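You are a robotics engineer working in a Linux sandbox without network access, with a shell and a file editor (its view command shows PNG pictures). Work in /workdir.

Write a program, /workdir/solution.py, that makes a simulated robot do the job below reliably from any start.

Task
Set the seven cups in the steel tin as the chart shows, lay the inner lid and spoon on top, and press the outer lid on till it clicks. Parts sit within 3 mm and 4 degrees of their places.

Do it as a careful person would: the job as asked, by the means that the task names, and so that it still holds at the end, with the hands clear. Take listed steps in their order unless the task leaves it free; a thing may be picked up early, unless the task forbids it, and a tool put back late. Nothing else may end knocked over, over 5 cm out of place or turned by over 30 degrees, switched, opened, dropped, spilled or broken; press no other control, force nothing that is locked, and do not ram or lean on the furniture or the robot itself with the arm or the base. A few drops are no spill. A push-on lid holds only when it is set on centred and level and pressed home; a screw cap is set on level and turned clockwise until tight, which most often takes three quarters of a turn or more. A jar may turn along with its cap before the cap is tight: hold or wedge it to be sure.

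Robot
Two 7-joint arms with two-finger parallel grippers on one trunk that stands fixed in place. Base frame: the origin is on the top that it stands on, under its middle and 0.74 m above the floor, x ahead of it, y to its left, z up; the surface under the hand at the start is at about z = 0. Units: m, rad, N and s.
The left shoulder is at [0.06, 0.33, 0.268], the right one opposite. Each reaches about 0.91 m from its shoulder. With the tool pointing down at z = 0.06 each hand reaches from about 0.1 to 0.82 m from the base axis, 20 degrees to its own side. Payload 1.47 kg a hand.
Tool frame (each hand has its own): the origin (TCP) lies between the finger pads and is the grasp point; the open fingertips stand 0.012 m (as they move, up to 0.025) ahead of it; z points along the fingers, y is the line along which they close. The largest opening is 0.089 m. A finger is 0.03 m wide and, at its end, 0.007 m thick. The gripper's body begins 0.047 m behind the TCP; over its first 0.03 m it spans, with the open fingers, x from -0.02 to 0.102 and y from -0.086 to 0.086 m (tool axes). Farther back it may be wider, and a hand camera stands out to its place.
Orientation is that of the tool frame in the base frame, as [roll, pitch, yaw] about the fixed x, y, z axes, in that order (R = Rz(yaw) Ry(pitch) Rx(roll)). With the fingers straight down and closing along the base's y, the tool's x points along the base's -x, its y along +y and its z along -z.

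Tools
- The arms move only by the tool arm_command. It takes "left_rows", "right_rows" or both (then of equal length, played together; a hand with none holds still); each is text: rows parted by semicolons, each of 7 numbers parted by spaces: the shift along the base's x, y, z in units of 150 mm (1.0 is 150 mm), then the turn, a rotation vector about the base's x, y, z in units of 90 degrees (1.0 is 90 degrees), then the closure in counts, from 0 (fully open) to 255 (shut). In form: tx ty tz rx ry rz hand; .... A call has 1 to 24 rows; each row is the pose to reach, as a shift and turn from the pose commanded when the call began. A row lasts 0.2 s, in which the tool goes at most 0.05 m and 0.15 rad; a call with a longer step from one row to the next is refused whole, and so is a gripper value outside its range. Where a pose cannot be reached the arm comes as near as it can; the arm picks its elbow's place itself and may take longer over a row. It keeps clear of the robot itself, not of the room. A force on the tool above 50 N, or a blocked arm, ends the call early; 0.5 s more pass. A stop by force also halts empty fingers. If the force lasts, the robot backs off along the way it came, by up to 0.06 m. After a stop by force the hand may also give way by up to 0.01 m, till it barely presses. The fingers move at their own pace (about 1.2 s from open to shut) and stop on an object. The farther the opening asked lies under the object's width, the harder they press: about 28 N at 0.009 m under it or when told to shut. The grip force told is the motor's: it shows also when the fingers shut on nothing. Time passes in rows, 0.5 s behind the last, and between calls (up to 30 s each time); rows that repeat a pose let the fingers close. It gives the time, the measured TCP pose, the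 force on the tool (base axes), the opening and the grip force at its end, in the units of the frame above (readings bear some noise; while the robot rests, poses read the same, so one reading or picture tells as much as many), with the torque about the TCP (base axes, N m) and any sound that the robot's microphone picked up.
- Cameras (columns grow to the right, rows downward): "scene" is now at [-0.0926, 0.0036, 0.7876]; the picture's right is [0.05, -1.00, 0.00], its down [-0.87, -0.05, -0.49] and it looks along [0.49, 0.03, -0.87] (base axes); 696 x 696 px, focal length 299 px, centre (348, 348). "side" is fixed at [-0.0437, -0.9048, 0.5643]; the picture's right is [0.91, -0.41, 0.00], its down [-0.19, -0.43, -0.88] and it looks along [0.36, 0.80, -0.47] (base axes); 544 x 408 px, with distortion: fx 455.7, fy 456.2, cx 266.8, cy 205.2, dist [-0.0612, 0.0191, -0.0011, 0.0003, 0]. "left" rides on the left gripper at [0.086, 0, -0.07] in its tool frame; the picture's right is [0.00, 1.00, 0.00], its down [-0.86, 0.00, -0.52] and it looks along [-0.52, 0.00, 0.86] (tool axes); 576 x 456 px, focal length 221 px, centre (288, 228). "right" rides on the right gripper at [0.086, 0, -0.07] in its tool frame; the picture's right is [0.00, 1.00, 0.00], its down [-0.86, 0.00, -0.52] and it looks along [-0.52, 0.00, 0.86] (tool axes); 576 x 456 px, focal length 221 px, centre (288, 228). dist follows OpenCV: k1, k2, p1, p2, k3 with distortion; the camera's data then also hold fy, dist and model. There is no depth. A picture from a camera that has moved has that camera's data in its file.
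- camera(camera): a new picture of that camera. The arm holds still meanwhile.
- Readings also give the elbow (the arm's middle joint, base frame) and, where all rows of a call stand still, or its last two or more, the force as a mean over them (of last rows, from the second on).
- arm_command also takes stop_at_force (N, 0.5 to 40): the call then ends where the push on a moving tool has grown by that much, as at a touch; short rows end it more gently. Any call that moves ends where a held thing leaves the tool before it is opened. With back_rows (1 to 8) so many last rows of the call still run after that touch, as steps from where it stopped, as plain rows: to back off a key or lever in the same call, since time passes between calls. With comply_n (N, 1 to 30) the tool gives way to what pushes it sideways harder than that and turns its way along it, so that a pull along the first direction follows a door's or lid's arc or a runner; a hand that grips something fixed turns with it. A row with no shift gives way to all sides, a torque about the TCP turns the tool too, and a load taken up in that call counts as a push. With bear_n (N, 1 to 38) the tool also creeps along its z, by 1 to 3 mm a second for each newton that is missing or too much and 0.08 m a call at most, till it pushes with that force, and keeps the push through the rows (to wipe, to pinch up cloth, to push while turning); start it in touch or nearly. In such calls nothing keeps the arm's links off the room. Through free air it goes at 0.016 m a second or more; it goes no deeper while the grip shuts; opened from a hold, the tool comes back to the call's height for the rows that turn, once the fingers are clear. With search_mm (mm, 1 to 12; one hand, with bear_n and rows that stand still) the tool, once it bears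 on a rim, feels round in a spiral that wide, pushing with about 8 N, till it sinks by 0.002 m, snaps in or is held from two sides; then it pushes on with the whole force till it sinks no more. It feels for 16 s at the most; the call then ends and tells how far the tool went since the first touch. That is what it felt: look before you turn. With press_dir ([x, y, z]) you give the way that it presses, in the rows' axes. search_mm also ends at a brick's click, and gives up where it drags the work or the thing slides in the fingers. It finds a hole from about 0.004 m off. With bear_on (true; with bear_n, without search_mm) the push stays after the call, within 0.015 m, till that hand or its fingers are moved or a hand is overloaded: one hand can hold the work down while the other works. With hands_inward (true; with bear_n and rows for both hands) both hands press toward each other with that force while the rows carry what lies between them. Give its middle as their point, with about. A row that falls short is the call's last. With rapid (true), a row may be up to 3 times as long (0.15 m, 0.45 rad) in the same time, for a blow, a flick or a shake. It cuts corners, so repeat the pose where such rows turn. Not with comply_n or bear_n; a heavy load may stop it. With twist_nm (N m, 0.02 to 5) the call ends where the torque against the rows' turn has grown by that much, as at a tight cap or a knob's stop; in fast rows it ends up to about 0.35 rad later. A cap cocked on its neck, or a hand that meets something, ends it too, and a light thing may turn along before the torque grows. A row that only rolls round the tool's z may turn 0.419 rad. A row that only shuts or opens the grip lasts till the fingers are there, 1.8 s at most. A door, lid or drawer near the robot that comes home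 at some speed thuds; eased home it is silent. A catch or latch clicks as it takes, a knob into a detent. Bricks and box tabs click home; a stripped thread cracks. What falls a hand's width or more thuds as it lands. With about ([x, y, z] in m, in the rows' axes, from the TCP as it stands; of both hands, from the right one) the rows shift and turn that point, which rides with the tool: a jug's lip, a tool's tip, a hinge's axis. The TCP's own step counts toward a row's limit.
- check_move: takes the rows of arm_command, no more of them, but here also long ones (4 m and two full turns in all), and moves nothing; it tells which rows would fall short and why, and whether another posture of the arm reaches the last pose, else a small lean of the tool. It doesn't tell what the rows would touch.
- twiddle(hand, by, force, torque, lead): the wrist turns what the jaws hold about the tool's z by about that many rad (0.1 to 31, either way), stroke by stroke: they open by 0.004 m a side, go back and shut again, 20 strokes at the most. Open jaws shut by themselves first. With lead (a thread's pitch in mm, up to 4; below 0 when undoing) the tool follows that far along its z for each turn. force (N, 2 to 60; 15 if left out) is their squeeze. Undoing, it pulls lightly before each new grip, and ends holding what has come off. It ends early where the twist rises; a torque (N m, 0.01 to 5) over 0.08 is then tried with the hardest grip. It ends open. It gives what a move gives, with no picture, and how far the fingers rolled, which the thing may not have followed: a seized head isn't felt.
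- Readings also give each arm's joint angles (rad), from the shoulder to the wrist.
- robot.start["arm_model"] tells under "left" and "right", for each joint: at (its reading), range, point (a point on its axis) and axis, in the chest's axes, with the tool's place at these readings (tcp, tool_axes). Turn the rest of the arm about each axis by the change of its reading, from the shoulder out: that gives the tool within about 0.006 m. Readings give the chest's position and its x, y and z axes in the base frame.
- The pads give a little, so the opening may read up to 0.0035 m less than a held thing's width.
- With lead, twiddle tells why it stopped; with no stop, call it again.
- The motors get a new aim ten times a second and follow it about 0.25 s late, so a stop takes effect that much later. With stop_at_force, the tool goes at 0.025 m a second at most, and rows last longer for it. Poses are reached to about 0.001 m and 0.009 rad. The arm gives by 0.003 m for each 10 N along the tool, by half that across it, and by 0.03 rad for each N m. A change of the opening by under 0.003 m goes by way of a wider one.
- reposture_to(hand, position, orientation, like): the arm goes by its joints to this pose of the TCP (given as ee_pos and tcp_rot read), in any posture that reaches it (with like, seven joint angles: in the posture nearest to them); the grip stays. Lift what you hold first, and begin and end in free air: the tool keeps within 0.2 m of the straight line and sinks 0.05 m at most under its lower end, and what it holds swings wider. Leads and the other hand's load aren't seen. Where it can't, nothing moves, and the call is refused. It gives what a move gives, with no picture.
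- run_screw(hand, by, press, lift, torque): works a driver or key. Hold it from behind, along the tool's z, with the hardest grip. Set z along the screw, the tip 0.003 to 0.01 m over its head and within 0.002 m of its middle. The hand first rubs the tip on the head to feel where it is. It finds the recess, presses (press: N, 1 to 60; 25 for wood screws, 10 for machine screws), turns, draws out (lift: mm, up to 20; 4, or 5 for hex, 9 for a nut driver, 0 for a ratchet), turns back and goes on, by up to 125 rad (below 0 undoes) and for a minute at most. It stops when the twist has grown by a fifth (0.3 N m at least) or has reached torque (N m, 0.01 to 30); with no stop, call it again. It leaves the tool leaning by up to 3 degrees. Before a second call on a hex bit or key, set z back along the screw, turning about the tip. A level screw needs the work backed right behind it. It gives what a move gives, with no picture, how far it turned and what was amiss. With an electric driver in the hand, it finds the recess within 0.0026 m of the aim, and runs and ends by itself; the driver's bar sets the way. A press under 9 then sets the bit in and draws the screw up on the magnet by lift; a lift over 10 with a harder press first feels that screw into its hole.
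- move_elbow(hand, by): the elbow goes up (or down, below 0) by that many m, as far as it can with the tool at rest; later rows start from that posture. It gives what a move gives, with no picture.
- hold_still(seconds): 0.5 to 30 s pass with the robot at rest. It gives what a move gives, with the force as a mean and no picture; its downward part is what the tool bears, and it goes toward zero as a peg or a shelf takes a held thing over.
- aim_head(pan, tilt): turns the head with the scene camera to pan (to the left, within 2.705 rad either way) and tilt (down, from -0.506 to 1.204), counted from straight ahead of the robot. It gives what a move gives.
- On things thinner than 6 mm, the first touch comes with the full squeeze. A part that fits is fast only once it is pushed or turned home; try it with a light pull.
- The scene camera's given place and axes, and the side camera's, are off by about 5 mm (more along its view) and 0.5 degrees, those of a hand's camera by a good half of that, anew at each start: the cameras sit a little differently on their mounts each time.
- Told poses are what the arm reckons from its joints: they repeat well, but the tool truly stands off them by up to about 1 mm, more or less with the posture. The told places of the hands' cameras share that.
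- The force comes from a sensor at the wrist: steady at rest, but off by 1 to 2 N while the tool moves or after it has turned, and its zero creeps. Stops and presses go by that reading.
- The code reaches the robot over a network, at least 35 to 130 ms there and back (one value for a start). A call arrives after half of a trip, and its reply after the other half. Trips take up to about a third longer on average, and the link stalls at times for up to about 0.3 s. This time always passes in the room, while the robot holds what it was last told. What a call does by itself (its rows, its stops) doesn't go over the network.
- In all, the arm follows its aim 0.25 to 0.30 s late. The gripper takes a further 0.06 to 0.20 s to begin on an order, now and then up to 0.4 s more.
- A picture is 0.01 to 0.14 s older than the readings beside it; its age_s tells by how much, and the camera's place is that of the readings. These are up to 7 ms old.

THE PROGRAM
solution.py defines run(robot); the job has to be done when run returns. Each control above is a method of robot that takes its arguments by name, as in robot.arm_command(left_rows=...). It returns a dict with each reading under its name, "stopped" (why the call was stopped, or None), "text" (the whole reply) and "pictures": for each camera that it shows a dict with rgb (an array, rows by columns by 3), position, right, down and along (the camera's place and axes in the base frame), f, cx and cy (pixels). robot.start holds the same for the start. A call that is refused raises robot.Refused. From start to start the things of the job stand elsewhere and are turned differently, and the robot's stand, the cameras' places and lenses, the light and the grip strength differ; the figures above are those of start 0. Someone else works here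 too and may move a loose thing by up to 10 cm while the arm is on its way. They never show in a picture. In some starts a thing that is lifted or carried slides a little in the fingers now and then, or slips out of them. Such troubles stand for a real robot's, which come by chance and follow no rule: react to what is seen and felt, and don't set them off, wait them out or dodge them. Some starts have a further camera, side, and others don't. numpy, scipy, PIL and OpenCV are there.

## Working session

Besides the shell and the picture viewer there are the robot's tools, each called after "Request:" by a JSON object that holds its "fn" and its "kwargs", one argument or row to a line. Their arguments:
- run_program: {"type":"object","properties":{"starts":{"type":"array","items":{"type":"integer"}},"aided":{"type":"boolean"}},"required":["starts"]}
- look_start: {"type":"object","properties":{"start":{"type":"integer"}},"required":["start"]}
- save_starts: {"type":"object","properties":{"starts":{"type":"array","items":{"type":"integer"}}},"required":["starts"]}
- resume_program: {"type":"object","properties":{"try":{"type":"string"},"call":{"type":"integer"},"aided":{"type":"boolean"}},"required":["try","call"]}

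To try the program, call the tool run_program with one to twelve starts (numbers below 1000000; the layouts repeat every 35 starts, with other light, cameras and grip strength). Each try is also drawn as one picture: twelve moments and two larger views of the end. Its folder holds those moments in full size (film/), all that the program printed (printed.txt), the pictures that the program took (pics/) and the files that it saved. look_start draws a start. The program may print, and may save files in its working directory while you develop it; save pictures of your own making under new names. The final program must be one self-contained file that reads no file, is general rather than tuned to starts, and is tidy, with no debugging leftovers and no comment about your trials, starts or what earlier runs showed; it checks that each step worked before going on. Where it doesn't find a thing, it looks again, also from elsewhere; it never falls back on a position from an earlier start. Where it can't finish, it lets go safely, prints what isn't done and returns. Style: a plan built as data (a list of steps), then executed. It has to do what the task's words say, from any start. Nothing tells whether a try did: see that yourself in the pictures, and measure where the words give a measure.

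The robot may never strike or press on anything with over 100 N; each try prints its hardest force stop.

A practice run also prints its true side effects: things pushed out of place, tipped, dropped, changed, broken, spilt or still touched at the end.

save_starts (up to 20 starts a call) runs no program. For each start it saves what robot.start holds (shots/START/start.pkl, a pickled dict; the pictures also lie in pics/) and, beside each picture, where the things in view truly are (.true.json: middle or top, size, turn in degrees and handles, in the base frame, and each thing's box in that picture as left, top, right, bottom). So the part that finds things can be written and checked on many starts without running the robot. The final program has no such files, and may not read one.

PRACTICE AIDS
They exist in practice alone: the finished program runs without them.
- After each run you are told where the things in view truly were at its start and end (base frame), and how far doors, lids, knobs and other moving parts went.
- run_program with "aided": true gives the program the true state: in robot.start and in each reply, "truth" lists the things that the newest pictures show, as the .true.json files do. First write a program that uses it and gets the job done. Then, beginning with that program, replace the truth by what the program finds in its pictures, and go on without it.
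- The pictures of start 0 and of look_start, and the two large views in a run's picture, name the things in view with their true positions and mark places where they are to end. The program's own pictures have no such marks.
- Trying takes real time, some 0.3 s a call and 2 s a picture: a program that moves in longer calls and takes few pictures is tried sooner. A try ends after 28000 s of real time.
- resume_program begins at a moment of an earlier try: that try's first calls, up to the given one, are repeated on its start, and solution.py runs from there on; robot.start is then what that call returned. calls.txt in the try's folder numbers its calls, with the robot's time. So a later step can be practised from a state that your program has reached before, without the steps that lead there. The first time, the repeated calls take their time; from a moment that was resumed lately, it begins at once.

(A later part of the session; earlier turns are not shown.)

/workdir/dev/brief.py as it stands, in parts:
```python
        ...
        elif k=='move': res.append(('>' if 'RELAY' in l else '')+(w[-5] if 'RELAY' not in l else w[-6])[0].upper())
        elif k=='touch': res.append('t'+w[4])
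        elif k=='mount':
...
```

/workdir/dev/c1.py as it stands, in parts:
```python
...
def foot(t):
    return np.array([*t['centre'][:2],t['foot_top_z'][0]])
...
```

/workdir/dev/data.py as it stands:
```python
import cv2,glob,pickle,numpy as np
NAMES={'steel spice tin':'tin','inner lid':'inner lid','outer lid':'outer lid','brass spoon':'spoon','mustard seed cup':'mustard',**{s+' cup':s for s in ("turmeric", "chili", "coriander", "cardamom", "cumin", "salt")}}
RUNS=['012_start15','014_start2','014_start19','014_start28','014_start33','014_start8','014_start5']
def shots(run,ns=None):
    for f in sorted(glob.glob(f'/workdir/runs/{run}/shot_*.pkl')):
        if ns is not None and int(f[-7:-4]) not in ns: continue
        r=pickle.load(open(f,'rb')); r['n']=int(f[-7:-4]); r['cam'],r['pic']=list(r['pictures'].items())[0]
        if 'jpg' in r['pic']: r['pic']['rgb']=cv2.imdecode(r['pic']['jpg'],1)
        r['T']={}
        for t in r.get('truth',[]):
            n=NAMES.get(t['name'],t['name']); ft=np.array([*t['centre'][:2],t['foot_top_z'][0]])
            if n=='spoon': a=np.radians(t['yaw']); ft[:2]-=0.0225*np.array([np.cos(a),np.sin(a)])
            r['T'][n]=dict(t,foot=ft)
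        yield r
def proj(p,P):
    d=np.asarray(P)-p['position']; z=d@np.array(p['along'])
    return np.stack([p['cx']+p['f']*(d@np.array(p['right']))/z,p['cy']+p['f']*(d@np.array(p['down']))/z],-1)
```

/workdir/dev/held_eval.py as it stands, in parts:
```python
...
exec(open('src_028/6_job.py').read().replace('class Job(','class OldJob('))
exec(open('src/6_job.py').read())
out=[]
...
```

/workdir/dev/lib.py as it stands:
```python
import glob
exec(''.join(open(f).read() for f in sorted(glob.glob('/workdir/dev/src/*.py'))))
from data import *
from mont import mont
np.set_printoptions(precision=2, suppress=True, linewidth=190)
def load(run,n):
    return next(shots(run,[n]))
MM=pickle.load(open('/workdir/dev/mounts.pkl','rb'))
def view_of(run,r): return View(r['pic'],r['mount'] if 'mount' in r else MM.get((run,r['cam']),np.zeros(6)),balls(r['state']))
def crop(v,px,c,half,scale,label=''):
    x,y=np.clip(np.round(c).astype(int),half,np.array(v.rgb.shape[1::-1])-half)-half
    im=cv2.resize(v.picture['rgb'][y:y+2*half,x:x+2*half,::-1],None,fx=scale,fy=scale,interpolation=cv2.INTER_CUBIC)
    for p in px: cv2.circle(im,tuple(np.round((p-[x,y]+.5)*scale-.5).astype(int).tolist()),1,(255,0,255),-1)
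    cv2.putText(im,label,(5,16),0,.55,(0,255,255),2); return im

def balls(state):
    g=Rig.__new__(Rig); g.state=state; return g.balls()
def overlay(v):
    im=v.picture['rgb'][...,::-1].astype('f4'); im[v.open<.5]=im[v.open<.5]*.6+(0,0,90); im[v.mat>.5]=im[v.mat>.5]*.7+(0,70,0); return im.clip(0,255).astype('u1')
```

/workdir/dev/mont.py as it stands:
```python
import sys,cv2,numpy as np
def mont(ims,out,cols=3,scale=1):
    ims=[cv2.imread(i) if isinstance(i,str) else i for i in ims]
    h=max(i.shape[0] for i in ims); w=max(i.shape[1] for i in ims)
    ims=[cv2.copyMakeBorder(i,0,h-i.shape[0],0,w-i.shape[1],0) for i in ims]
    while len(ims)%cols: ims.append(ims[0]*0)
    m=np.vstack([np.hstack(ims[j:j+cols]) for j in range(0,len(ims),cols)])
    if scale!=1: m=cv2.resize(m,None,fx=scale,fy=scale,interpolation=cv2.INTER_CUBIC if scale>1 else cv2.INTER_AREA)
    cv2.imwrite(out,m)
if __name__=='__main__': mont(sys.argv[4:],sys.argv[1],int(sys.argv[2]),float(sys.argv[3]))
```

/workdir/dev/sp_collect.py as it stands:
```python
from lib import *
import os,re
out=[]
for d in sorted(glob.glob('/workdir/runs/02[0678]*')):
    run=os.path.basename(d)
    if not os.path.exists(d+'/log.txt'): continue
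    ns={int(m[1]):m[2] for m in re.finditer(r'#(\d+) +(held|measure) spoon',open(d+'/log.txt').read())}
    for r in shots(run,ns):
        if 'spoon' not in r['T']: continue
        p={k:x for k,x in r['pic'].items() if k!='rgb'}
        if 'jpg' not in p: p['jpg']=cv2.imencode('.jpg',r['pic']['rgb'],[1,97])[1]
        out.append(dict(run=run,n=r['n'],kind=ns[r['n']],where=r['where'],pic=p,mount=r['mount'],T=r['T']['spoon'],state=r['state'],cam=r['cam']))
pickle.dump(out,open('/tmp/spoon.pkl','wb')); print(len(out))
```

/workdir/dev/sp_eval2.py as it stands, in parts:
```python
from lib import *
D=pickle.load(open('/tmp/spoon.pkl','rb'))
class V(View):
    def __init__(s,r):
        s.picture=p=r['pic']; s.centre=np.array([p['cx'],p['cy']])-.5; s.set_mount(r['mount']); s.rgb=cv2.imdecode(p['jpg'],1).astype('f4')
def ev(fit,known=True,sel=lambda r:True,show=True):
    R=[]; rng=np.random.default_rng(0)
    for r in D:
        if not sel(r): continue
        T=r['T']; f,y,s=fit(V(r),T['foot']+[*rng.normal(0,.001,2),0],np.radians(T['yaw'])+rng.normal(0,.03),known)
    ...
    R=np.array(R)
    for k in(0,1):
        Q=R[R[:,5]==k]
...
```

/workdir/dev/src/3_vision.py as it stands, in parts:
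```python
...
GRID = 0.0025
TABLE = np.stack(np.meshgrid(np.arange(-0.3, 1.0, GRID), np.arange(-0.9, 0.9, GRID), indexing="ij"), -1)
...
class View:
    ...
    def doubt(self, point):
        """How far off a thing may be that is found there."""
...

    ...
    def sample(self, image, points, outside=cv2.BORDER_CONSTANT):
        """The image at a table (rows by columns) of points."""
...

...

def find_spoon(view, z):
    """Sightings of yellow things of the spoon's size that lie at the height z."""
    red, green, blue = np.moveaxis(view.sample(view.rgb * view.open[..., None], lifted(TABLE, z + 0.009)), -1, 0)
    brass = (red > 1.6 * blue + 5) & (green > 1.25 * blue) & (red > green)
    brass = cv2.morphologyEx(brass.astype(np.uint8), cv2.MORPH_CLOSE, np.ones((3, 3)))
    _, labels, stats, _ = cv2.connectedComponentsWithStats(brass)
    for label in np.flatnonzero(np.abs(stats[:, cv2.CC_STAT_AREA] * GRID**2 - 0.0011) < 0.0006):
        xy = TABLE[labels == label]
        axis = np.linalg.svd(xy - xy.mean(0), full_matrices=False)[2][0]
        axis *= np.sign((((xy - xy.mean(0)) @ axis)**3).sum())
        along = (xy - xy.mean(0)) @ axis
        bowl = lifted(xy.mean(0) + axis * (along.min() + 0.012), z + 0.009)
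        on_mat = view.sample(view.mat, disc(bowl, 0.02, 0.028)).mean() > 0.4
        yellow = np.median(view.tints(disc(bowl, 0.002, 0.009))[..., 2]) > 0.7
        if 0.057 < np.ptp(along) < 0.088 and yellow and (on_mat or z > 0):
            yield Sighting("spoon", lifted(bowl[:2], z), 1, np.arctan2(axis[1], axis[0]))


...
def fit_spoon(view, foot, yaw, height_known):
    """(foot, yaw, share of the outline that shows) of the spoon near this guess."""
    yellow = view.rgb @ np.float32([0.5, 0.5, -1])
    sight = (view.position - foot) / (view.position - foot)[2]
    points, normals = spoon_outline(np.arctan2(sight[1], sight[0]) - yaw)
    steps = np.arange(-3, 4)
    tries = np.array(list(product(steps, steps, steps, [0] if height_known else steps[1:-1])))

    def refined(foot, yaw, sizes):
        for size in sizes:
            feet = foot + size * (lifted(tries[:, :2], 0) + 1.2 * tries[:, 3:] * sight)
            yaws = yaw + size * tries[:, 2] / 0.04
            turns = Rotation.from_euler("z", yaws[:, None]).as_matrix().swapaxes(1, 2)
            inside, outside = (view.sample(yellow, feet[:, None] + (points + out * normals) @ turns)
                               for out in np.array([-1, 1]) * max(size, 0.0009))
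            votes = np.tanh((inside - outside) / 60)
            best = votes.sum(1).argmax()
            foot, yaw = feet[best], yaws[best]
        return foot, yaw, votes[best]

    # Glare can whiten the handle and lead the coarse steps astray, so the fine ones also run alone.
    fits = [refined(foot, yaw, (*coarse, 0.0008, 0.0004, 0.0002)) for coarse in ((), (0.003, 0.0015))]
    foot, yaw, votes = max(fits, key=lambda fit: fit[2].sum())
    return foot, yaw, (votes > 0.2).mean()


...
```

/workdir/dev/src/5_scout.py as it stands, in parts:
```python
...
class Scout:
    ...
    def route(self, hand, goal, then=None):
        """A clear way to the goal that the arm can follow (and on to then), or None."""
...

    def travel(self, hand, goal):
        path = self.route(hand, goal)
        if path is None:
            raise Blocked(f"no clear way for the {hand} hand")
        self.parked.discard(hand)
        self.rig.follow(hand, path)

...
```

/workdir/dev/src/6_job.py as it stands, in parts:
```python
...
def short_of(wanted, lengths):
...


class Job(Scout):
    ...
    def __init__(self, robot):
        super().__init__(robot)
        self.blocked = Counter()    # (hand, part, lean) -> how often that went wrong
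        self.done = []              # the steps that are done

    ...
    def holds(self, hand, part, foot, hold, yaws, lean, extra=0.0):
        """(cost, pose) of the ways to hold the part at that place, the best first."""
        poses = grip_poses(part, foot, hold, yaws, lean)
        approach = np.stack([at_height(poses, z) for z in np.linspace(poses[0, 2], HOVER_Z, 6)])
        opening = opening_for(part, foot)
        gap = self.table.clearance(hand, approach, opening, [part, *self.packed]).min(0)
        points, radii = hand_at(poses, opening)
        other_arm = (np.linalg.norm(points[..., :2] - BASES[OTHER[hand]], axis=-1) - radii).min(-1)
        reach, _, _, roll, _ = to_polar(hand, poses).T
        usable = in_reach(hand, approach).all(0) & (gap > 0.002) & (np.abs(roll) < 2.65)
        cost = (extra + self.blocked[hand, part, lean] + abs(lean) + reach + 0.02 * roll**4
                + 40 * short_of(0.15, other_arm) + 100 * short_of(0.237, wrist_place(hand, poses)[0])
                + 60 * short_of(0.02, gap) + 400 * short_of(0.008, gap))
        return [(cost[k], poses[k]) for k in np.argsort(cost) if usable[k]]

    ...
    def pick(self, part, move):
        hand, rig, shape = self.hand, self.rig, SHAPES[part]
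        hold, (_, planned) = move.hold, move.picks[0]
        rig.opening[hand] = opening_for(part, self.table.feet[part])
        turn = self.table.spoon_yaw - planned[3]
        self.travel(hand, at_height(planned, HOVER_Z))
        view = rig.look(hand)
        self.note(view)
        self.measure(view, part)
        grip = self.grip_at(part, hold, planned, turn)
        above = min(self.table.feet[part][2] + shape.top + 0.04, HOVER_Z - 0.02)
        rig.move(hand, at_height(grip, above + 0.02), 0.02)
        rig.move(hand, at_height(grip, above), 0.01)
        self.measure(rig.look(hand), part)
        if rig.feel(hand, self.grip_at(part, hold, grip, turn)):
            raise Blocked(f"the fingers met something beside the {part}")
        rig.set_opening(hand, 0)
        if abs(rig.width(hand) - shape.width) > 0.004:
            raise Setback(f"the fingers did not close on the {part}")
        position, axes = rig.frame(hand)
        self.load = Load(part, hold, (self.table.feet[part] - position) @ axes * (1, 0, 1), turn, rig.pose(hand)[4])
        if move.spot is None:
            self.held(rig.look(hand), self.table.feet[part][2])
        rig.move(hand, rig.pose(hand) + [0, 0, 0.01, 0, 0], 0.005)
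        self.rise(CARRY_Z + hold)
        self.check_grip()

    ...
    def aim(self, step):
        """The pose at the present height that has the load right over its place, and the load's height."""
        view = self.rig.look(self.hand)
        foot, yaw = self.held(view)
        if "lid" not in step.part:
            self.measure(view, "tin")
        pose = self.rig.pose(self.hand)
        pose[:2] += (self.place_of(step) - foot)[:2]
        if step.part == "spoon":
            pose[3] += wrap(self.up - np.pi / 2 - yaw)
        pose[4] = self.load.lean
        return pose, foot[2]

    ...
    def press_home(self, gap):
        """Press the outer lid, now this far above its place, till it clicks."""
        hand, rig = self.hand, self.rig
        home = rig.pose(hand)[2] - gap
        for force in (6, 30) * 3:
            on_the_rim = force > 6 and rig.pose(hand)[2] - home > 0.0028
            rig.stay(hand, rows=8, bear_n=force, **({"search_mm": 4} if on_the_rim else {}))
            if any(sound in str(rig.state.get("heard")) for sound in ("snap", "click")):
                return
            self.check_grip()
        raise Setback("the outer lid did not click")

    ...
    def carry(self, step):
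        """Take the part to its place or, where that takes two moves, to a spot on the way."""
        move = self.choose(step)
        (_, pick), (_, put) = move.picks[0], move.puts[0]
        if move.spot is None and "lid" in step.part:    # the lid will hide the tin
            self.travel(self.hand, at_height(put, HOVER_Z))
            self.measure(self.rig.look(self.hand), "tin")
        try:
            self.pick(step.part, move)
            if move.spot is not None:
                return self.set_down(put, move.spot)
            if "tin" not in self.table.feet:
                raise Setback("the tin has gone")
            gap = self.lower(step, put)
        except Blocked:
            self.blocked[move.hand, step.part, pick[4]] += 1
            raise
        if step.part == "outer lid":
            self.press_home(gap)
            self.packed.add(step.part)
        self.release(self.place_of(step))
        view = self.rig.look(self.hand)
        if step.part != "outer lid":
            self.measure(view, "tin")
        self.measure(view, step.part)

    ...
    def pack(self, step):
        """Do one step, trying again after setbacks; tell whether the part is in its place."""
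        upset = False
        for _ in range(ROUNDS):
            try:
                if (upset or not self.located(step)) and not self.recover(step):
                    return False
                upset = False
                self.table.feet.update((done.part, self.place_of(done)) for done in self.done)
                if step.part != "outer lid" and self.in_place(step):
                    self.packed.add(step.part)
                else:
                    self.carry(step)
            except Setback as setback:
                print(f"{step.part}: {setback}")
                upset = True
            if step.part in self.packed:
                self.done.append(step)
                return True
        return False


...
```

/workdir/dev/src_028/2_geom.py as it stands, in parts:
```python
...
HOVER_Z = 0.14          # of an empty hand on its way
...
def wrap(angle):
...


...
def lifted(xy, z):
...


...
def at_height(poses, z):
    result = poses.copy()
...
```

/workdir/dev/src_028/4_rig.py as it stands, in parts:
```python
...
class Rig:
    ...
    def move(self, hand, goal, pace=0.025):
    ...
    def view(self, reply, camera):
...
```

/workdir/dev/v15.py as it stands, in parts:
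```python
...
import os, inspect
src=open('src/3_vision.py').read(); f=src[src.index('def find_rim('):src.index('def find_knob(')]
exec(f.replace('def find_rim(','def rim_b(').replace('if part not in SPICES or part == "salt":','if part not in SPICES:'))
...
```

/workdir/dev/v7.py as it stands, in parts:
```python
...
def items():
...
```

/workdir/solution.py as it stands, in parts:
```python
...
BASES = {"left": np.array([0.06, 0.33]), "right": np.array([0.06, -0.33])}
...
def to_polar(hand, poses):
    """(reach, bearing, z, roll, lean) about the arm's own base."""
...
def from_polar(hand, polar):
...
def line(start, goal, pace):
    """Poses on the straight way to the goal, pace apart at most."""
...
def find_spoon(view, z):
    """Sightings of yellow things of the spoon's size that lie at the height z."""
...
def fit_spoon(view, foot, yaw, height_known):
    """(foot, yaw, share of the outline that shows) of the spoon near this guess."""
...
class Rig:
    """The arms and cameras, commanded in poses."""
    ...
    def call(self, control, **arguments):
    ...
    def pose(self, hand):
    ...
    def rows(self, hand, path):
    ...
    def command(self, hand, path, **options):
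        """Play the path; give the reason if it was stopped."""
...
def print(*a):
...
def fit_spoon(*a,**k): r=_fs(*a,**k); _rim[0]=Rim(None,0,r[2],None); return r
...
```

View /workdir/view/a.png

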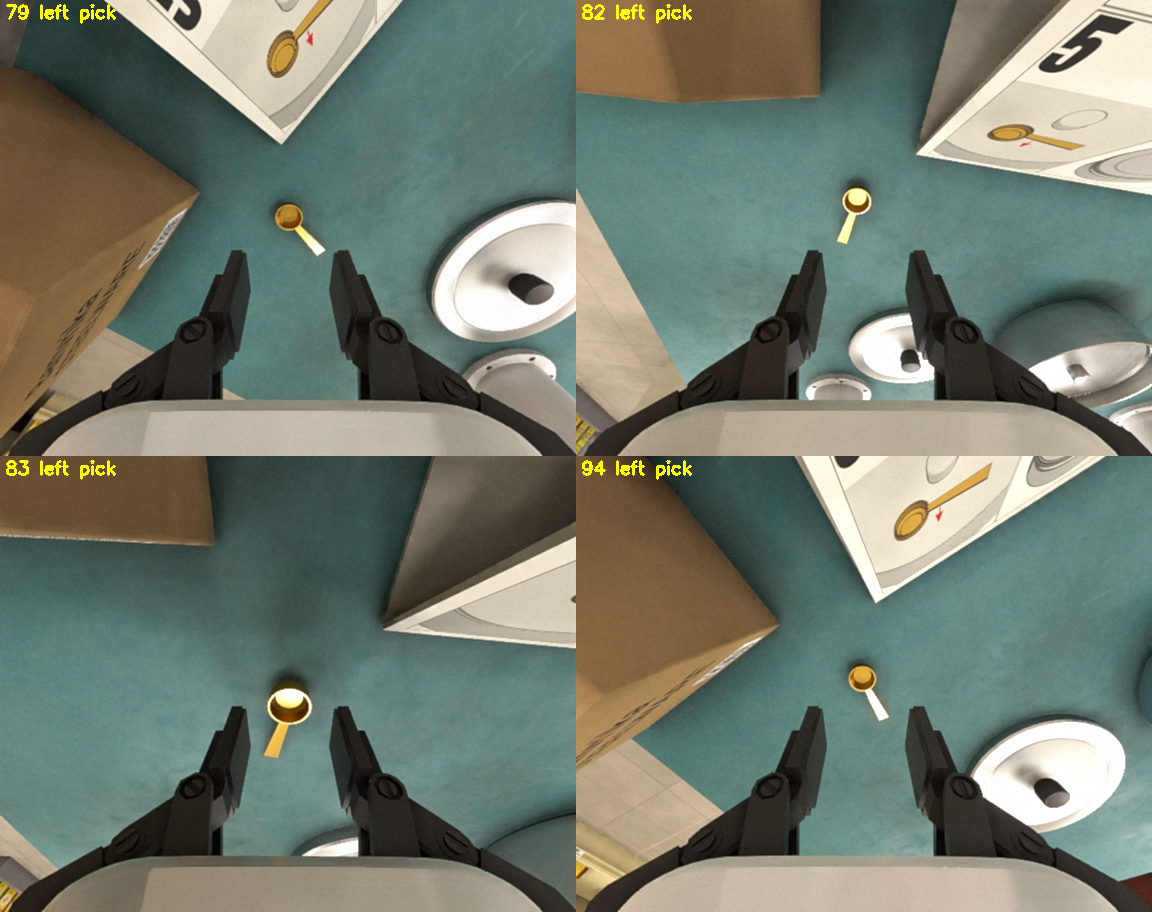

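```bash
cd /workdir/dev; cat > t.py <<'E'
from lib import *
for r in shots('030_start186',[78,79,80,81,84,85,90,91,92,93,94]):
    v=view_of('',r); T=r['T'].get('spoon')
    print(r['n'],r['cam'],r['where'],r['feet'].get('spoon'),T and (T['foot'],T['yaw']),[(s.foot*1000,round(np.degrees(s.yaw))) for s in find_spoon(v,0)], T and fit_spoon(v,T['foot'],np.radians(T['yaw']),True))
for run,ns in(('030_start187',[83,84,85]),('030_start190',[92,93,94,95,96,97,98]),('030_start191',[77,78]),('030_start184',[92,93,94,95,96,97])):
  for r in shots(run,ns):
    g=Rig.__new__(Rig); g.state=r['state']; print(run,r['n'],to_polar('right',g.pose('right')),np.array(r['state']['right_joint angles']),r['state']['right_elbow'],r['state']['right_wrist_force'],r['state']['left_ee_pos'])
E
./py t.py; cat > x3.py <<'E'

def run(robot):
    rig=Rig(robot); np.set_printoptions(precision=1,suppress=True); h='right'
    rig.opening[h]=0.048; p=rig.pose(h); print(p*1000)
    for dz in (-.035,.06):
        print(robot.check_move(**rig.rows(h,line(p,p+[0,0,dz,0,0],.01)))['text'][:400])
    rig.command(h,line(p,p+[0,0,-.035,0,0],.003),stop_at_force=3); print(rig.state['text'][:1300])
    rig.command(h,line(rig.pose(h),p+[0,0,.06,0,0],.015)); print(rig.state['text'][:1300])
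E
cat src/*.py x3.py > ../solution.py
```

```text
78 left carry [0.47 0.34 0.  ] (array([0.47, 0.35, 0.  ]), 170.0) [] (array([0.47, 0.34, 0.  ]), np.float64(2.9445597283903604), np.float64(0.9636363636363636))
79 left pick [0.47 0.34 0.  ] (array([0.47, 0.35, 0.  ]), 170.0) [] (array([0.47, 0.35, 0.  ]), np.float64(2.9520597283903602), np.float64(0.5961538461538461))
80 left recover None (array([0.47, 0.35, 0.  ]), 170.0) [] (array([0.47, 0.35, 0.  ]), np.float64(3.0145597283903607), np.float64(0.6153846153846154))
81 scene recover None (array([0.47, 0.35, 0.  ]), 170.0) [(array([478.27, 338.17,   0.  ]), 174)] (array([0.48, 0.34, 0.  ]), np.float64(2.95955972839036), np.float64(0.9827586206896551))
84 left recover None (array([0.47, 0.35, 0.  ]), 173.0) [] (array([0.47, 0.35, 0.  ]), np.float64(3.02941960595019), np.float64(1.0))
85 scene recover None (array([0.47, 0.35, 0.  ]), 173.0) [] (array([0.47, 0.34, 0.  ]), np.float64(2.98191960595019), np.float64(0.9824561403508771))
90 right search None (array([0.47, 0.35, 0.  ]), 173.0) [] (array([0.46, 0.35, 0.  ]), np.float64(2.91441960595019), np.float64(0.0))
91 scene search None (array([0.47, 0.35, 0.  ]), 173.0) [(array([475.52, 340.64,   0.  ]), 176)] (array([0.47, 0.34, 0.  ]), np.float64(3.0094196059501903), np.float64(0.9473684210526315))
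92 right search None (array([0.47, 0.35, 0.  ]), 173.0) [] (array([0.46, 0.35, 0.  ]), np.float64(2.91441960595019), np.float64(0.0))
93 scene search None (array([0.47, 0.35, 0.  ]), 173.0) [(array([475.67, 340.4 ,   0.  ]), 176)] (array([0.47, 0.34, 0.  ]), np.float64(3.0094196059501903), np.float64(0.8771929824561403))
94 left pick [0.48 0.34 0.  ] (array([0.47, 0.35, 0.  ]), 173.0) [] (array([0.47, 0.35, 0.  ]), np.float64(2.8169196059501904), np.float64(0.3584905660377358))
030_start187 83 [ 0.48  1.07  0.14 -0.03  0.  ] [-0.77 -0.8   1.63  2.08  0.88  1.19 -0.59] [-0.0549, -0.145, 0.4709] [0.0, -0.8, 0.6] [0.1832, 0.7738, 0.2406]
030_start187 84 [ 0.66  1.27  0.14 -0.61 -0.  ] [-1.51 -0.81  2.58  1.23  0.42  1.22  0.4 ] [0.074, -0.0858, 0.438] [0.3, -0.8, 1.5] [0.1833, 0.7738, 0.2406]
030_start187 85 [ 0.66  1.27  0.07 -0.62 -0.  ] [-1.8  -0.81  3.04  1.31  0.08  1.02  0.57] [0.121, -0.0902, 0.4331] [0.1, -1.0, 1.8] [0.1832, 0.7738, 0.2406]
030_start190 92 [0.41 1.15 0.14 0.03 0.  ] [-0.41 -0.76  1.42  2.33  0.85  1.13 -0.67] [-0.099, -0.2049, 0.487] [0.0, -0.6, -0.4] [0.1828, 0.7736, 0.239]
030_start190 93 [ 0.65  1.27  0.14 -0.62 -0.  ] [ 0.8   0.82  0.74  1.3  -0.56  1.23  0.91] [0.203, -0.133, 0.4389] [-0.4, -0.8, -0.4] [0.1828, 0.7735, 0.239]
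030_start190 94 [ 0.65  1.28  0.07 -0.62  0.01] [ 0.79  0.91  0.73  1.35 -0.62  1.12  0.95] [0.215, -0.1241, 0.417] [0.0, -0.7, -0.5] [0.1828, 0.7735, 0.239]
030_start190 95 [ 0.65  1.28  0.04 -0.62  0.  ] [ 0.8   0.96  0.7   1.37 -0.65  1.04  0.95] [0.218, -0.118, 0.4039] [-0.5, -0.9, 1.4] [0.1828, 0.7735, 0.239]
030_start190 96 [0.41 1.15 0.12 0.03 0.  ] [-0.21 -0.12  1.36  2.41  0.15  0.76 -0.14] [0.0481, -0.275, 0.5598] [-0.1, 0.0, -1.5] [0.1828, 0.7735, 0.239]
030_start190 97 [0.41 1.15 0.11 0.03 0.  ] [-0.28 -0.04  1.43  2.43  0.05  0.72 -0.07] [0.0701, -0.279, 0.561] [0.0, -0.2, -1.5] [0.1828, 0.7735, 0.239]
030_start190 98 [0.41 1.15 0.14 0.03 0.  ] [-0.08 -0.19  1.22  2.38  0.24  0.84 -0.21] [0.026, -0.2781, 0.559] [-0.1, -0.1, -0.3] [0.1828, 0.7735, 0.239]
030_start191 77 [ 0.45  1.08  0.14 -0.04  0.  ] [-0.65 -0.92  1.5   2.17  0.97  1.26 -0.66] [-0.0909, -0.1482, 0.449] [-1.3, -0.1, 0.7] [0.1826, 0.7734, 0.2397]
030_start191 78 [ 0.68  1.26  0.14 -0.47 -0.  ] [-1.51 -0.93  2.46  1.06  0.54  1.31  0.24] [0.0782, -0.069, 0.41] [-1.4, -0.1, 0.5] [0.1825, 0.7734, 0.2397]
030_start184 92 [ 0.37  1.16  0.14  0.02 -0.  ] [ 0.01 -0.47  1.13  2.51  0.54  0.92 -0.44] [-0.054, -0.2829, 0.5389] [0.0, -0.1, 0.0] [0.1831, 0.7738, 0.24]
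030_start184 93 [ 0.6   1.25  0.14  0.46 -0.  ] [-1.24 -0.71  2.27  1.56  0.58  1.15 -0.81] [0.0271, -0.1131, 0.4689] [0.2, -0.1, 0.0] [0.183, 0.7739, 0.24]
030_start184 94 [ 0.6   1.26  0.08  0.44 -0.  ] [-1.26 -0.79  2.33  1.62  0.65  1.02 -0.83] [0.0248, -0.097, 0.4489] [-0.1, 0.0, -0.3] [0.1831, 0.7738, 0.24]
030_start184 95 [ 0.6   1.26  0.04  0.45 -0.  ] [-1.27 -0.85  2.37  1.64  0.69  0.95 -0.85] [0.0231, -0.086, 0.4341] [0.1, -0.2, 0.2] [0.1831, 0.7738, 0.24]
030_start184 96 [ 0.37  1.16  0.12  0.02 -0.  ] [ 0.   -0.38  1.16  2.54  0.48  0.82 -0.39] [-0.029, -0.2821, 0.5478] [0.0, -0.1, -1.5] [0.1831, 0.7738, 0.24]
030_start184 97 [ 0.37  1.16  0.11  0.02 -0.  ] [-0.02 -0.34  1.2   2.56  0.46  0.77 -0.37] [-0.0192, -0.2791, 0.5501] [-0.1, -0.3, -1.4] [0.1831, 0.7738, 0.24]
```

Request:
{"fn": "resume_program", "kwargs": {
  "try": "030_start187",
  "call": 426
}}

```text
start 187: the program ran to its end; ended at 566 s after 4 calls; force stops 0; side effects: none; picture: runs/031_start187/film.png
truly, at the start (base frame, m): steel spice tin middle [0.287, 0.089, 0.032], turned -87.0 degrees; turmeric cup middle [0.424, -0.327, 0.018], turned 162.0 degrees; chili cup middle [0.439, -0.022, 0.018], turned -96.0 degrees; coriander cup middle [0.153, -0.071, 0.018], turned -77.0 degrees; mustard seed cup middle [0.262, -0.089, 0.018], turned 14.0 degrees; cardamom cup middle [0.103, -0.189, 0.018], turned -119.0 degrees; cumin cup middle [0.41, -0.178, 0.018], turned 87.0 degrees; salt cup middle [0.306, -0.191, 0.018], turned 95.0 degrees; inner lid middle [0.34, 0.545, 0.01], turned 53.0 degrees; brass spoon middle [0.385, 0.272, 0.007], turned -98.0 degrees; outer lid middle [0.252, 0.298, 0.018], turned -180.0 degrees; leaflet middle [0.596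, 0.209, 0.133], turned -89.0 degrees; spice chart middle [0.611, -0.221, 0.133], turned -90.0 degrees; steelware carton middle [0.63, 0.545, 0.08], turned -88.0 degrees
truly, at the end (base frame, m): steel spice tin middle [0.288, 0.089, 0.032], turned -87.0 degrees; turmeric cup middle [0.288, 0.089, 0.022], turned -138.0 degrees; chili cup middle [0.348, 0.089, 0.022], turned -63.0 degrees; coriander cup middle [0.319, 0.036, 0.022], turned -24.0 degrees; mustard seed cup middle [0.259, 0.036, 0.022], turned 23.0 degrees; cardamom cup middle [0.227, 0.088, 0.022], turned -172.0 degrees; cumin cup middle [0.259, 0.14, 0.022], turned -177.0 degrees; salt cup middle [0.317, 0.14, 0.022], turned 124.0 degrees; inner lid middle [0.289, 0.088, 0.05], turned -30.0 degrees; brass spoon middle [0.239, 0.088, 0.05], turned -90.0 degrees; outer lid middle [0.252, 0.298, 0.018], turned -180.0 degrees; leaflet middle [0.596, 0.209, 0.133], turned -89.0 degrees
[252.6 298.5  79.3 656.   -3. ]
right hand would fall short: row 1 (row 1: the arm would meet the other arm; short by 0.009 m and 0.0 rad; another posture of the arm reaches the last pose)
right hand would fall short: row 1, 2 (row 1: the arm would meet the other arm; short by 0.01 m and 0.0 rad; another posture of the arm reaches the last pose)
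time_s: 563.8
left_ee_pos: [0.1833, 0.7732, 0.2402]
left_tcp_rot: [-3.14, 0.01, 1.3]
left_wrist_force: [-0.1, 0.0, -0.5]
left_wrist_torque: [0.01, -0.01, 0.0]
left_gripper_width: 0.0343
left_gripper_force: 0.1
left_joint angles: [-1.011, -0.031, -0.284, 2.037, -0.012, 1.145, 0.009]
left_elbow: [0.0692, 0.3729, 0.5621]
right_ee_pos: [0.2526, 0.2985, 0.0792]
right_tcp_rot: [-3.14, -0.003, 0.656]
right_wrist_force: [0.1, -0.2, -0.2]
right_wrist_torque: [0.03, 0.02, 0.0]
right_gripper_width: 0.0476
right_gripper_force: 0.1
right_joint angles: [-1.806, -0.801, 3.051, 1.309, 0.075, 1.031, 0.579]
right_elbow: [0.1218, -0.0911, 0.434]
right hand out of reach, approached as far as the arm can: row 2 (row 2: the arm would meet the other arm; short by 0.006 m and 0.0 rad)
right joints allow a turn about the tool's z of: [0.0, 0.0]
chest position: [-0.0, -0.0001, 0.2681]
chest axes: [[1.0, 0.0, 0.0], [0.0, 1.0, 0.0], [0.0, 0.0, 1.0]]
head pan, tilt: [0.244, 1.169]
time_s: 565.4
left_ee_pos: [0.1833, 0.7732, 0.2402]
left_tcp_rot: [-3.14, 0.01, 1.3]
left_wrist_force: [-0.4, -0.3, -0.5]
left_wrist_torque: [0.04, -0.06, 0.0]
left_gripper_width: 0.0343
left_gripper_force: 0.0
left_joint angles: [-1.011, -0.031, -0.284, 2.037, -0.012, 1.145, 0.009]
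left_elbow: [0.0692, 0.3729, 0.5621]
right_ee_pos: [0.252, 0.2984, 0.1392]
right_tcp_rot: [-3.14, -0.003, 0.656]
right_wrist_force: [0.4, 0.3, -0.5]
right_wrist_torque: [-0.05, 0.06, 0.0]
right_gripper_width: 0.0476
right_gripper_force: 0.0
right_joint angles: [-1.726, -0.745, 2.925, 1.243, 0.157, 1.168, 0.538]
right_elbow: [0.1081, -0.0979, 0.449]
right joints allow a turn about the tool's z of: [2.094, -2.094]
chest position: [-0.0, -0.0001, 0.2681]
chest axes: [[1.0, 0.0, 0.0], [0.0, 1.0, 0.0], [0.0, 0.0, 1.0]]
head pan, tilt: [0.244, 1.169]
```

```bash
cd /workdir/dev; awk '$2>620' ../runs/030_start190/calls.txt | tr '\n' ';'; cat > x3.py <<'E'

def run(robot):
    rig=Rig(robot); np.set_printoptions(precision=2,suppress=True); h='right'
    rig.opening[h]=0.048; p=rig.pose(h); print(p*1000,rig.state[h+'_joint angles'],rig.state['text'][-520:-140])
    for pace in (.015,.03,.045):
        print(pace,robot.check_move(**rig.rows(h,line(p,p+[0,0,.06,0,0],pace)))['text'][:200])
    q=to_polar(h,p)+[-.02,0,.06,0,0]
    print('in',robot.check_move(**rig.rows(h,line(p,from_polar(h,q),.015)))['text'][:200])
    rig.call(robot.move_elbow,hand=h,by=0.1); print(rig.pose(h)*1000,rig.state[h+'_joint angles'],rig.state[h+'_elbow'],rig.state['text'][-520:-140])
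    print(robot.check_move(**rig.rows(h,line(p,p+[0,0,.06,0,0],.015)))['text'][:200])
    rig.command(h,line(rig.pose(h),p+[0,0,.06,0,0],.045)); print(rig.pose(h)*1000,rig.state[h+'_joint angles'])
E
cat src/*.py x3.py > ../solution.py
```

```text
488 620.4 s arm_command;489 621.8 s arm_command;490 622.8 s hold_still;491 622.9 s camera;492 623.8 s arm_command;493 625.5 s arm_command;494 627.7 s arm_command;495 628.9 s arm_command;496 630.4 s arm_command;497 631.8 s arm_command;498 632.9 s hold_still;499 632.9 s camera;500 633.0 s check_move;501 638.4 s arm_command;502 644.6 s arm_command;503 645.6 s arm_command;504 647.8 s reposture_to;
```

Request:
{"fn": "resume_program", "kwargs": {
  "try": "030_start187",
  "call": 429
}}

```text
start 187: the program ran to its end; ended at 569 s after 7 calls; force stops 0; side effects: none; picture: runs/032_start187/film.png
truly, at the start (base frame, m): steel spice tin middle [0.287, 0.089, 0.032], turned -87.0 degrees; turmeric cup middle [0.424, -0.327, 0.018], turned 162.0 degrees; chili cup middle [0.439, -0.022, 0.018], turned -96.0 degrees; coriander cup middle [0.153, -0.071, 0.018], turned -77.0 degrees; mustard seed cup middle [0.262, -0.089, 0.018], turned 14.0 degrees; cardamom cup middle [0.103, -0.189, 0.018], turned -119.0 degrees; cumin cup middle [0.41, -0.178, 0.018], turned 87.0 degrees; salt cup middle [0.306, -0.191, 0.018], turned 95.0 degrees; inner lid middle [0.34, 0.545, 0.01], turned 53.0 degrees; brass spoon middle [0.385, 0.272, 0.007], turned -98.0 degrees; outer lid middle [0.252, 0.298, 0.018], turned -180.0 degrees; leaflet middle [0.596, 0.209, 0.133], turned -89.0 degrees; spice chart middle [0.611, -0.221, 0.133], turned -90.0 degrees; steelware carton middle [0.63, 0.545, 0.08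], turned -88.0 degrees
truly, at the end (base frame, m): steel spice tin middle [0.288, 0.089, 0.032], turned -87.0 degrees; inner lid middle [0.289, 0.088, 0.05], turned -30.0 degrees; brass spoon middle [0.239, 0.088, 0.05], turned -90.0 degrees; outer lid middle [0.252, 0.298, 0.018], turned -180.0 degrees; leaflet middle [0.596, 0.209, 0.133], turned -89.0 degrees
[252.6 298.7  79.4 656.   -3. ] [-1.806, -0.801, 3.053, 1.309, 0.075, 1.031, 0.579] orque: [0.03, 0.07, 0.01]
right_gripper_width: 0.0476
right_gripper_force: 0.0
right_joint angles: [-1.806, -0.801, 3.053, 1.309, 0.075, 1.031, 0.579]
right_elbow: [0.122, -0.0909, 0.4339]
right hand out of reach, approached as far as the arm can: row 1 (row 1: the arm would meet the other arm; short by 0.013 m and 0.0 rad)
right joints allow a turn about the tool's z of: [0.0,
0.015 every row is in reach
0.03 every row is in reach
0.045 every row is in reach
in every row is in reach
[252.7 298.7  79.4 656.   -3. ] [-1.806, -0.801, 3.051, 1.309, 0.075, 1.031, 0.579] [0.122, -0.0909, 0.4339] .562]
right_ee_pos: [0.2527, 0.2987, 0.0794]
right_tcp_rot: [-3.14, -0.003, 0.656]
right_wrist_force: [0.3, 0.0, -0.1]
right_wrist_torque: [-0.01, 0.05, 0.0]
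right_gripper_width: 0.0476
right_gripper_force: 0.1
right_joint angles: [-1.806, -0.801, 3.051, 1.309, 0.075, 1.031, 0.579]
right_elbow: [0.122, -0.0909, 0.4339]
right hand out of reach, approached as far as the arm can: 
right hand would fall short: row 1 (row 1: the arm would meet the other arm; short by 0.012 m and 0.0 rad; another posture of the arm reaches the last pose)
[252.5 298.8 139.1 656.   -3. ] [-1.703, -0.75, 2.889, 1.241, 0.185, 1.171, 0.524]
```

```bash
cd /workdir/dev; python3 - <<'E'
def sub(f,a,b):
    s=open(f).read(); assert s.count(a)==1,(f,a,s.count(a)); open(f,'w').write(s.replace(a,b))
sub('src/5_scout.py',"""    def travel(self, hand, goal):
        path = self.route(hand, goal)
""","""    def travel(self, hand, goal, then=None):
        path = self.route(hand, goal, then)
""")
sub('src/5_scout.py',"""        pose = self.rig.pose(self.hand)
        if pose[2] < z:
            self.rig.move(self.hand, at_height(pose, z), 0.015)
""","""        pose = self.rig.pose(self.hand)
        try:
            self.rig.move(self.hand, at_height(pose, z), 0.015) if pose[2] < z else None
        except Blocked:     # longer rows get past a spot at which the arm sticks
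            self.rig.move(self.hand, at_height(pose, z), 0.045)
""".replace("""        try:
            self.rig.move(self.hand, at_height(pose, z), 0.015) if pose[2] < z else None
""","""        if pose[2] >= z:
            return
        try:
            self.rig.move(self.hand, at_height(pose, z), 0.015)
"""))
sub('src/6_job.py',"self.travel(hand, at_height(planned, HOVER_Z))","self.travel(hand, at_height(planned, HOVER_Z), then=planned)")
sub('src/6_job.py',"short_of(0.15, other_arm)","short_of(0.17, other_arm)")
sub('src/6_job.py',"for force in (6, 30) * 3:","for force in (6, 14, 22, 30, 36):")
sub('src/6_job.py',"self.blocked = Counter()    # (hand, part, lean) -> how often that went wrong","self.troubles = Counter()   # (hand, part, lean) -> extra cost, for having gone wrong")
sub('src/6_job.py',"extra + self.blocked[hand","extra + self.troubles[hand")
sub('src/6_job.py',"""        except Blocked:
            self.blocked[move.hand, step.part, pick[4]] += 1
""","""        except Setback as setback:
            self.troubles[move.hand, step.part, pick[4]] += 1 if isinstance(setback, Blocked) else 0.3
""")
sub('src/3_vision.py',"""    yellow = view.rgb @ np.float32([0.5, 0.5, -1])
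""","""    contrast = view.rgb @ np.float32([0.5, 0.5, -1] if foot[2] > 0.02 else RED)    # with steel, or with the mat
""")
sub('src/3_vision.py',"view.sample(yellow, feet","view.sample(contrast, feet")
E
sed -i "s/02\[0678\]\*/0[23][0678]*/" sp_collect.py; ./py sp_collect.py; cat > t.py <<'E'
import sp_eval2,lib
for red in ([.5,.5,-1],[1,0,0],[1,0,-.5],[1.25,0,-.75],[1.5,-.5,-.5],[1,.25,-.75]):
    lib.RED=red; print(red); sp_eval2.ev(lib.fit_spoon,sel=lambda r:r['T']['foot'][2]<.02,show=red!=[.5,.5,-1])
E
./py t.py
```

```text
387
[0.5, 0.5, -1]
mat 199 mean [-0.17  0.01  0.    0.61  0.96] sd [0.81 0.74 0.   2.4 ] max [ 3.65  2.44  0.   11.81] minshare 0.38
[1, 0, 0]
   026_start149 98 held [ 1.37 -1.14  0.    0.11  0.49]
   027_start165 91 held [-2.63  0.44  0.    0.72  0.98]
   030_start177 79 measure [-2.61 -1.3   0.    0.68  1.  ]
   030_start177 80 measure [-3.85 -0.45  0.    0.4   1.  ]
mat 199 mean [-0.18  0.06  0.    0.09  0.99] sd [0.84 0.76 0.   0.44] max [3.85 2.54 0.   1.41] minshare 0.49
[1, 0, -0.5]
   026_start149 98 held [ 1.17 -1.14  0.   -0.18  0.51]
   026_start153 76 measure [-2.15 -1.48  0.    0.92  1.  ]
   030_start177 79 measure [-2.61 -1.3   0.    0.68  1.  ]
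   030_start177 80 measure [-3.85 -0.35  0.    0.55  1.  ]
mat 199 mean [-0.18  0.04  0.    0.09  1.  ] sd [0.82 0.75 0.   0.43] max [3.85 2.54 0.   1.27] minshare 0.51
[1.25, 0, -0.75]
   026_start149 98 held [ 1.17 -1.04  0.   -0.46  0.53]
   026_start153 76 measure [-2.15 -1.48  0.    0.92  1.  ]
   027_start165 91 held [-2.63  0.44  0.    0.72  1.  ]
   030_start177 79 measure [-2.41 -1.3   0.    0.39  1.  ]
   030_start177 80 measure [-3.85 -0.35  0.    0.55  1.  ]
mat 199 mean [-0.17  0.03  0.    0.09  1.  ] sd [0.82 0.74 0.   0.44] max [3.85 2.54 0.   1.27] minshare 0.53
[1.5, -0.5, -0.5]
   026_start149 98 held [ 1.17 -1.04  0.   -0.46  0.53]
   026_start153 76 measure [-2.15 -1.48  0.    0.92  1.  ]
   027_start165 91 held [-2.63  0.44  0.    0.72  1.  ]
   030_start177 79 measure [-2.41 -1.3   0.    0.39  1.  ]
   030_start177 80 measure [-3.65 -0.35  0.    0.26  1.  ]
mat 199 mean [-0.16  0.03  0.    0.08  1.  ] sd [0.82 0.75 0.   0.44] max [3.65 2.54 0.   1.27] minshare 0.53
[1, 0.25, -0.75]
   026_start149 98 held [ 1.17 -1.14  0.   -0.18  0.51]
   026_start153 76 measure [-2.15 -1.48  0.    0.92  1.  ]
   030_start177 79 measure [-2.41 -1.3   0.    0.39  1.  ]
   030_start177 80 measure [-3.85 -0.45  0.    0.4   1.  ]
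mat 199 mean [-0.18  0.04  0.    0.08  1.  ] sd [0.82 0.74 0.   0.44] max [3.85 2.54 0.   1.27] minshare 0.51
```

```bash
cd /workdir/dev; python3 - <<'E'
def sub(f,a,b):
    s=open(f).read(); assert s.count(a)==1,(f,a,s.count(a)); open(f,'w').write(s.replace(a,b))
sub('src/3_vision.py',"""    contrast = view.rgb @ np.float32([0.5, 0.5, -1] if foot[2] > 0.02 else RED)    # with steel, or with the mat
""","""    contrast = view.rgb @ np.float32([0.5, 0.5, -1] if foot[2] > 0.02 else [1, 0, -0.5])    # with steel or mat
""")
s=open('src/3_vision.py').read()
a=s.index('def find_spoon'); b=s.index("        axis = np.linalg.svd")
s=s[:a]+'''def spoon_sized_patches(mask):
    """The places on the table's grid of each such patch in the mask."""
    closed = cv2.morphologyEx(mask.astype(np.uint8), cv2.MORPH_CLOSE, np.ones((3, 3)))
    _, labels, stats, _ = cv2.connectedComponentsWithStats(closed)
    areas = stats[:, cv2.CC_STAT_AREA] * GRID**2
    return [TABLE[labels == label] for label in np.flatnonzero(np.abs(areas - 0.0011) < 0.0006)]


def find_spoon(view, z):
    """Sightings of yellow things of the spoon's size that lie at the height z. Glare may whiten the handle."""
    red, green, blue = np.moveaxis(view.sample(view.rgb * view.open[..., None], lifted(TABLE, z + 0.009)), -1, 0)
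    brass = (red > 1.6 * blue + 5) & (green > 1.25 * blue) & (red > green)
    for xy in spoon_sized_patches(brass | (red > 200)) + spoon_sized_patches(brass):
'''+s[b:]
open('src/3_vision.py','w').write(s)
E
cat > t.py <<'E'
from lib import *
import os,sys
new=find_spoon; exec(open('src_028/3_vision.py').read().split('def find_spoon')[1].split('def find_parts')[0].join(['def old','']))
S=Counter()
for d in sorted(glob.glob('/workdir/runs/030*')+glob.glob('/workdir/runs/028*'))[int(sys.argv[1])::2]:
    run=os.path.basename(d)
    for r in shots(run):
        if r['where'] in('aim',) or r['n']%2 and r['where'] in('pick','carry'): continue
        v=view_of(run,r); T=r['T'].get('spoon')
        if r['load'] and r['load'][0]=='spoon': continue
        for name,f in(('old',old),('new',new)):
            s=next(iter(f(v,0)),None)
            if s is None: S[name,'none']+=bool(T); continue
            if T and T['foot'][2]>.02: S[name,'up']+=1; continue
            ok=T and np.linalg.norm(s.foot-T['foot'])<max(.008,1.3*v.doubt(s.foot)) and abs(wrap(s.yaw-np.radians(T['yaw'])))<.3
            S[name,'ok' if ok else 'BAD']+=1
            if not ok: print(name,run,r['n'],r['cam'],s.foot*1000,round(np.degrees(s.yaw)),T and (T['foot']*1000,T['yaw']))
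print(sorted(S.items()))
E
time (./py t.py 0 & ./py t.py 1; wait)
```

```text
old 028_start172 12 right [440.74  15.53   0.  ] 78 (array([450.95,  60.4 ,   0.  ]), -108.0)
new 028_start172 12 right [440.74  15.53   0.  ] 78 (array([450.95,  60.4 ,   0.  ]), -108.0)
old 028_start172 13 right [459.96  62.78   0.  ] -115 (array([450.95,  60.4 ,   0.  ]), -108.0)
new 028_start172 13 right [459.96  62.78   0.  ] -115 (array([450.95,  60.4 ,   0.  ]), -108.0)
old 028_start176 12 right [473.49 134.89   0.  ] 173 (array([465.63, 128.8 ,   0.  ]), 164.0)
new 028_start176 12 right [473.49 134.89   0.  ] 173 (array([465.63, 128.8 ,   0.  ]), 164.0)
old 028_start178 7 left [432.93 243.26   0.  ] -69 (array([429.75, 233.49,   0.  ]), -60.0)
new 028_start178 7 left [432.93 243.26   0.  ] -69 (array([429.75, 233.49,   0.  ]), -60.0)
old 028_start178 8 left [432.45 243.07   0.  ] -68 (array([429.75, 233.49,   0.  ]), -60.0)
new 028_start178 8 left [432.45 243.07   0.  ] -68 (array([429.75, 233.49,   0.  ]), -60.0)
old 028_start180 11 right [382.46  43.16   0.  ] 35 (array([377.03,  36.46,   0.  ]), 37.0)
new 028_start180 11 right [382.46  43.16   0.  ] 35 (array([377.03,  36.46,   0.  ]), 37.0)
old 030_start170 7 left [420.2  323.92   0.  ] 98 (array([413. , 308.5,   0. ]), 90.0)
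new 030_start170 7 left [420.2  323.92   0.  ] 98 (array([413. , 308.5,   0. ]), 90.0)
old 030_start180 13 right [384.25  32.52   0.  ] 43 (array([377.03,  36.46,   0.  ]), 37.0)
new 030_start180 13 right [384.25  32.52   0.  ] 43 (array([377.03,  36.46,   0.  ]), 37.0)
old 030_start187 9 left [391.01 303.39   0.  ] -97 (array([388.13, 294.28,   0.  ]), -98.0)
new 030_start187 9 left [391.01 303.39   0.  ] -97 (array([388.13, 294.28,   0.  ]), -98.0)
old 030_start189 7 left [402.14   0.8    0.  ] 111 (array([395.91, -11.16,   0.  ]), 100.0)
new 030_start189 7 left [402.14   0.8    0.  ] 111 (array([395.91, -11.16,   0.  ]), 100.0)
[(('new', 'BAD'), 10), (('new', 'none'), 403), (('new', 'ok'), 194), (('old', 'BAD'), 10), (('old', 'none'), 403), (('old', 'ok'), 194)]
old 028_start173 15 scene [ 299.63 -362.95    0.  ] -104 (array([373.86, -72.3 ,   0.  ]), -20.0)
new 028_start173 15 scene [ 299.63 -362.95    0.  ] -104 (array([373.86, -72.3 ,   0.  ]), -20.0)
new 028_start173 20 right [ 305.15 -372.51    0.  ] -77 (array([373.86, -72.3 ,   0.  ]), -20.0)
old 028_start173 22 right [ 305.29 -353.45    0.  ] 70 (array([373.86, -72.3 ,   0.  ]), -20.0)
new 028_start173 22 right [ 305.29 -353.45    0.  ] 70 (array([373.86, -72.3 ,   0.  ]), -20.0)
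old 028_start175 11 right [413.68 188.07   0.  ] -89 (array([399.09, 174.16,   0.  ]), -80.0)
new 028_start175 11 right [413.68 188.07   0.  ] -89 (array([399.09, 174.16,   0.  ]), -80.0)
old 028_start177 8 left [486.32 -78.09   0.  ] -132 (array([476.91, -82.57,   0.  ]), -125.0)
new 028_start177 8 left [486.32 -78.09   0.  ] -132 (array([476.91, -82.57,   0.  ]), -125.0)
old 028_start179 7 left [380.85 304.89   0.  ] -52 (array([376.27, 292.85,   0.  ]), -38.0)
new 028_start179 7 left [380.85 304.89   0.  ] -52 (array([376.27, 292.85,   0.  ]), -38.0)
old 028_start179 8 left [380.13 303.7    0.  ] -51 (array([376.27, 292.85,   0.  ]), -38.0)
new 028_start179 8 left [380.13 303.7    0.  ] -51 (array([376.27, 292.85,   0.  ]), -38.0)
new 028_start183 8 left [ 412.15 -135.48    0.  ] 88 (array([407.18, -85.27,   0.  ]), -75.0)
old 030_start186 11 right [473.61 349.62   0.  ] -172 (array([471.16, 346.09,   0.  ]), 170.0)
new 030_start186 11 right [473.61 349.62   0.  ] -172 (array([471.16, 346.09,   0.  ]), 170.0)
[(('new', 'BAD'), 9), (('new', 'none'), 462), (('new', 'ok'), 181), (('old', 'BAD'), 7), (('old', 'none'), 480), (('old', 'ok'), 165)]
real	0m47.498s
user	1m26.977s
sys	0m3.926s
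```

```bash
cd /workdir/dev; sed -i 's/spoon_sized_patches(brass | (red > 200)) + spoon_sized_patches(brass):/spoon_sized_patches(brass) + spoon_sized_patches(brass | (red > 200)):/' src/3_vision.py; cat >> debug.py <<'E'
_call=Rig.call
def _cl(self,control,**a):
    _call(self,control,**a); s=self.state
    if 'bear_n' in a: print('press',a['bear_n'],'search' if 'search_mm' in a else '',s.get('heard'),max(abs(s[h+'_wrist_force'][2]) for h in BASES),str(s['stopped'])[:60])
    elif s['stopped'] and 'stop_at_force' not in a and 'held thing' not in s['stopped']: print('STOP',s['stopped'][:100])
Rig.call=_cl
E
python3 - <<'E'
s=open('brief.py').read()
s=s.replace("        elif k=='touch'","        elif k=='press': res.append('p'+w[3]+('s' if 'search' in l else '')+('!' if 'snap' in l else '')+('(STOP)' if 'stopped' in l and 'search' not in l else ''))\n        elif k=='touch'")
open('brief.py','w').write(s)
E
./py plan_test.py 2>&1 | tail -8 | cut -c1-200; cat src/*.py debug.py > ../solution.py
```

```text
27 seen10 C  turm:r chil:r cumi:r must:r salt:r card:r+0.30> card:r cori:r inne:l spoo:l oute:l 2.7s
28 seen8 C  turm:l chil:r cumi:r+0.15> cumi:r must:r+0.45> must:l salt:r card:r> card:l cori:r> cori:l inne:l spoo:l-0.30(9)> spoo:l oute:l 4.8s
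29 seen11 -  turm:r+0.30> turm:r chil:l must:l cumi:l cori:l card:r+0.45> card:r salt:r inne:l spoo:l oute:r 3.3s
30 seen10 -  turm:r+0.45> turm:r chil:r+0.15> chil:r must:r cumi:r cori:r card:r+0.45> card:r salt:r inne:l+0.15 spoo:l oute:l 3.4s
31 seen8 C  turm:r chil:r cumi:r must:r+0.30> must:r salt:r+0.30> salt:r card:r+0.15> card:r cori:r+0.45> cori:r inne:r+0.30> inne:r spoo:l-0.60> spoo:l oute:l 2.8s
32 seen11 -  turm:r chil:r must:r cumi:r+0.30> cumi:r cori:r+0.30> cori:r card:r salt:r+0.15> salt:r inne:l spoo:r(10)> spoo:l oute:l 4.0s
33 seen10 C  turm:r chil:r cumi:r must:r+0.30> must:r salt:l card:r+0.45> card:r cori:r-0.15(10)> cori:r inne:l spoo:l(10) oute:r 3.7s
34 seen6 C  turm:r chil:r cumi:r must:r salt:r+0.45> salt:r card:r+0.45> card:r cori:l inne:l spoo:l-0.45> spoo:l oute:l 2.1s
```

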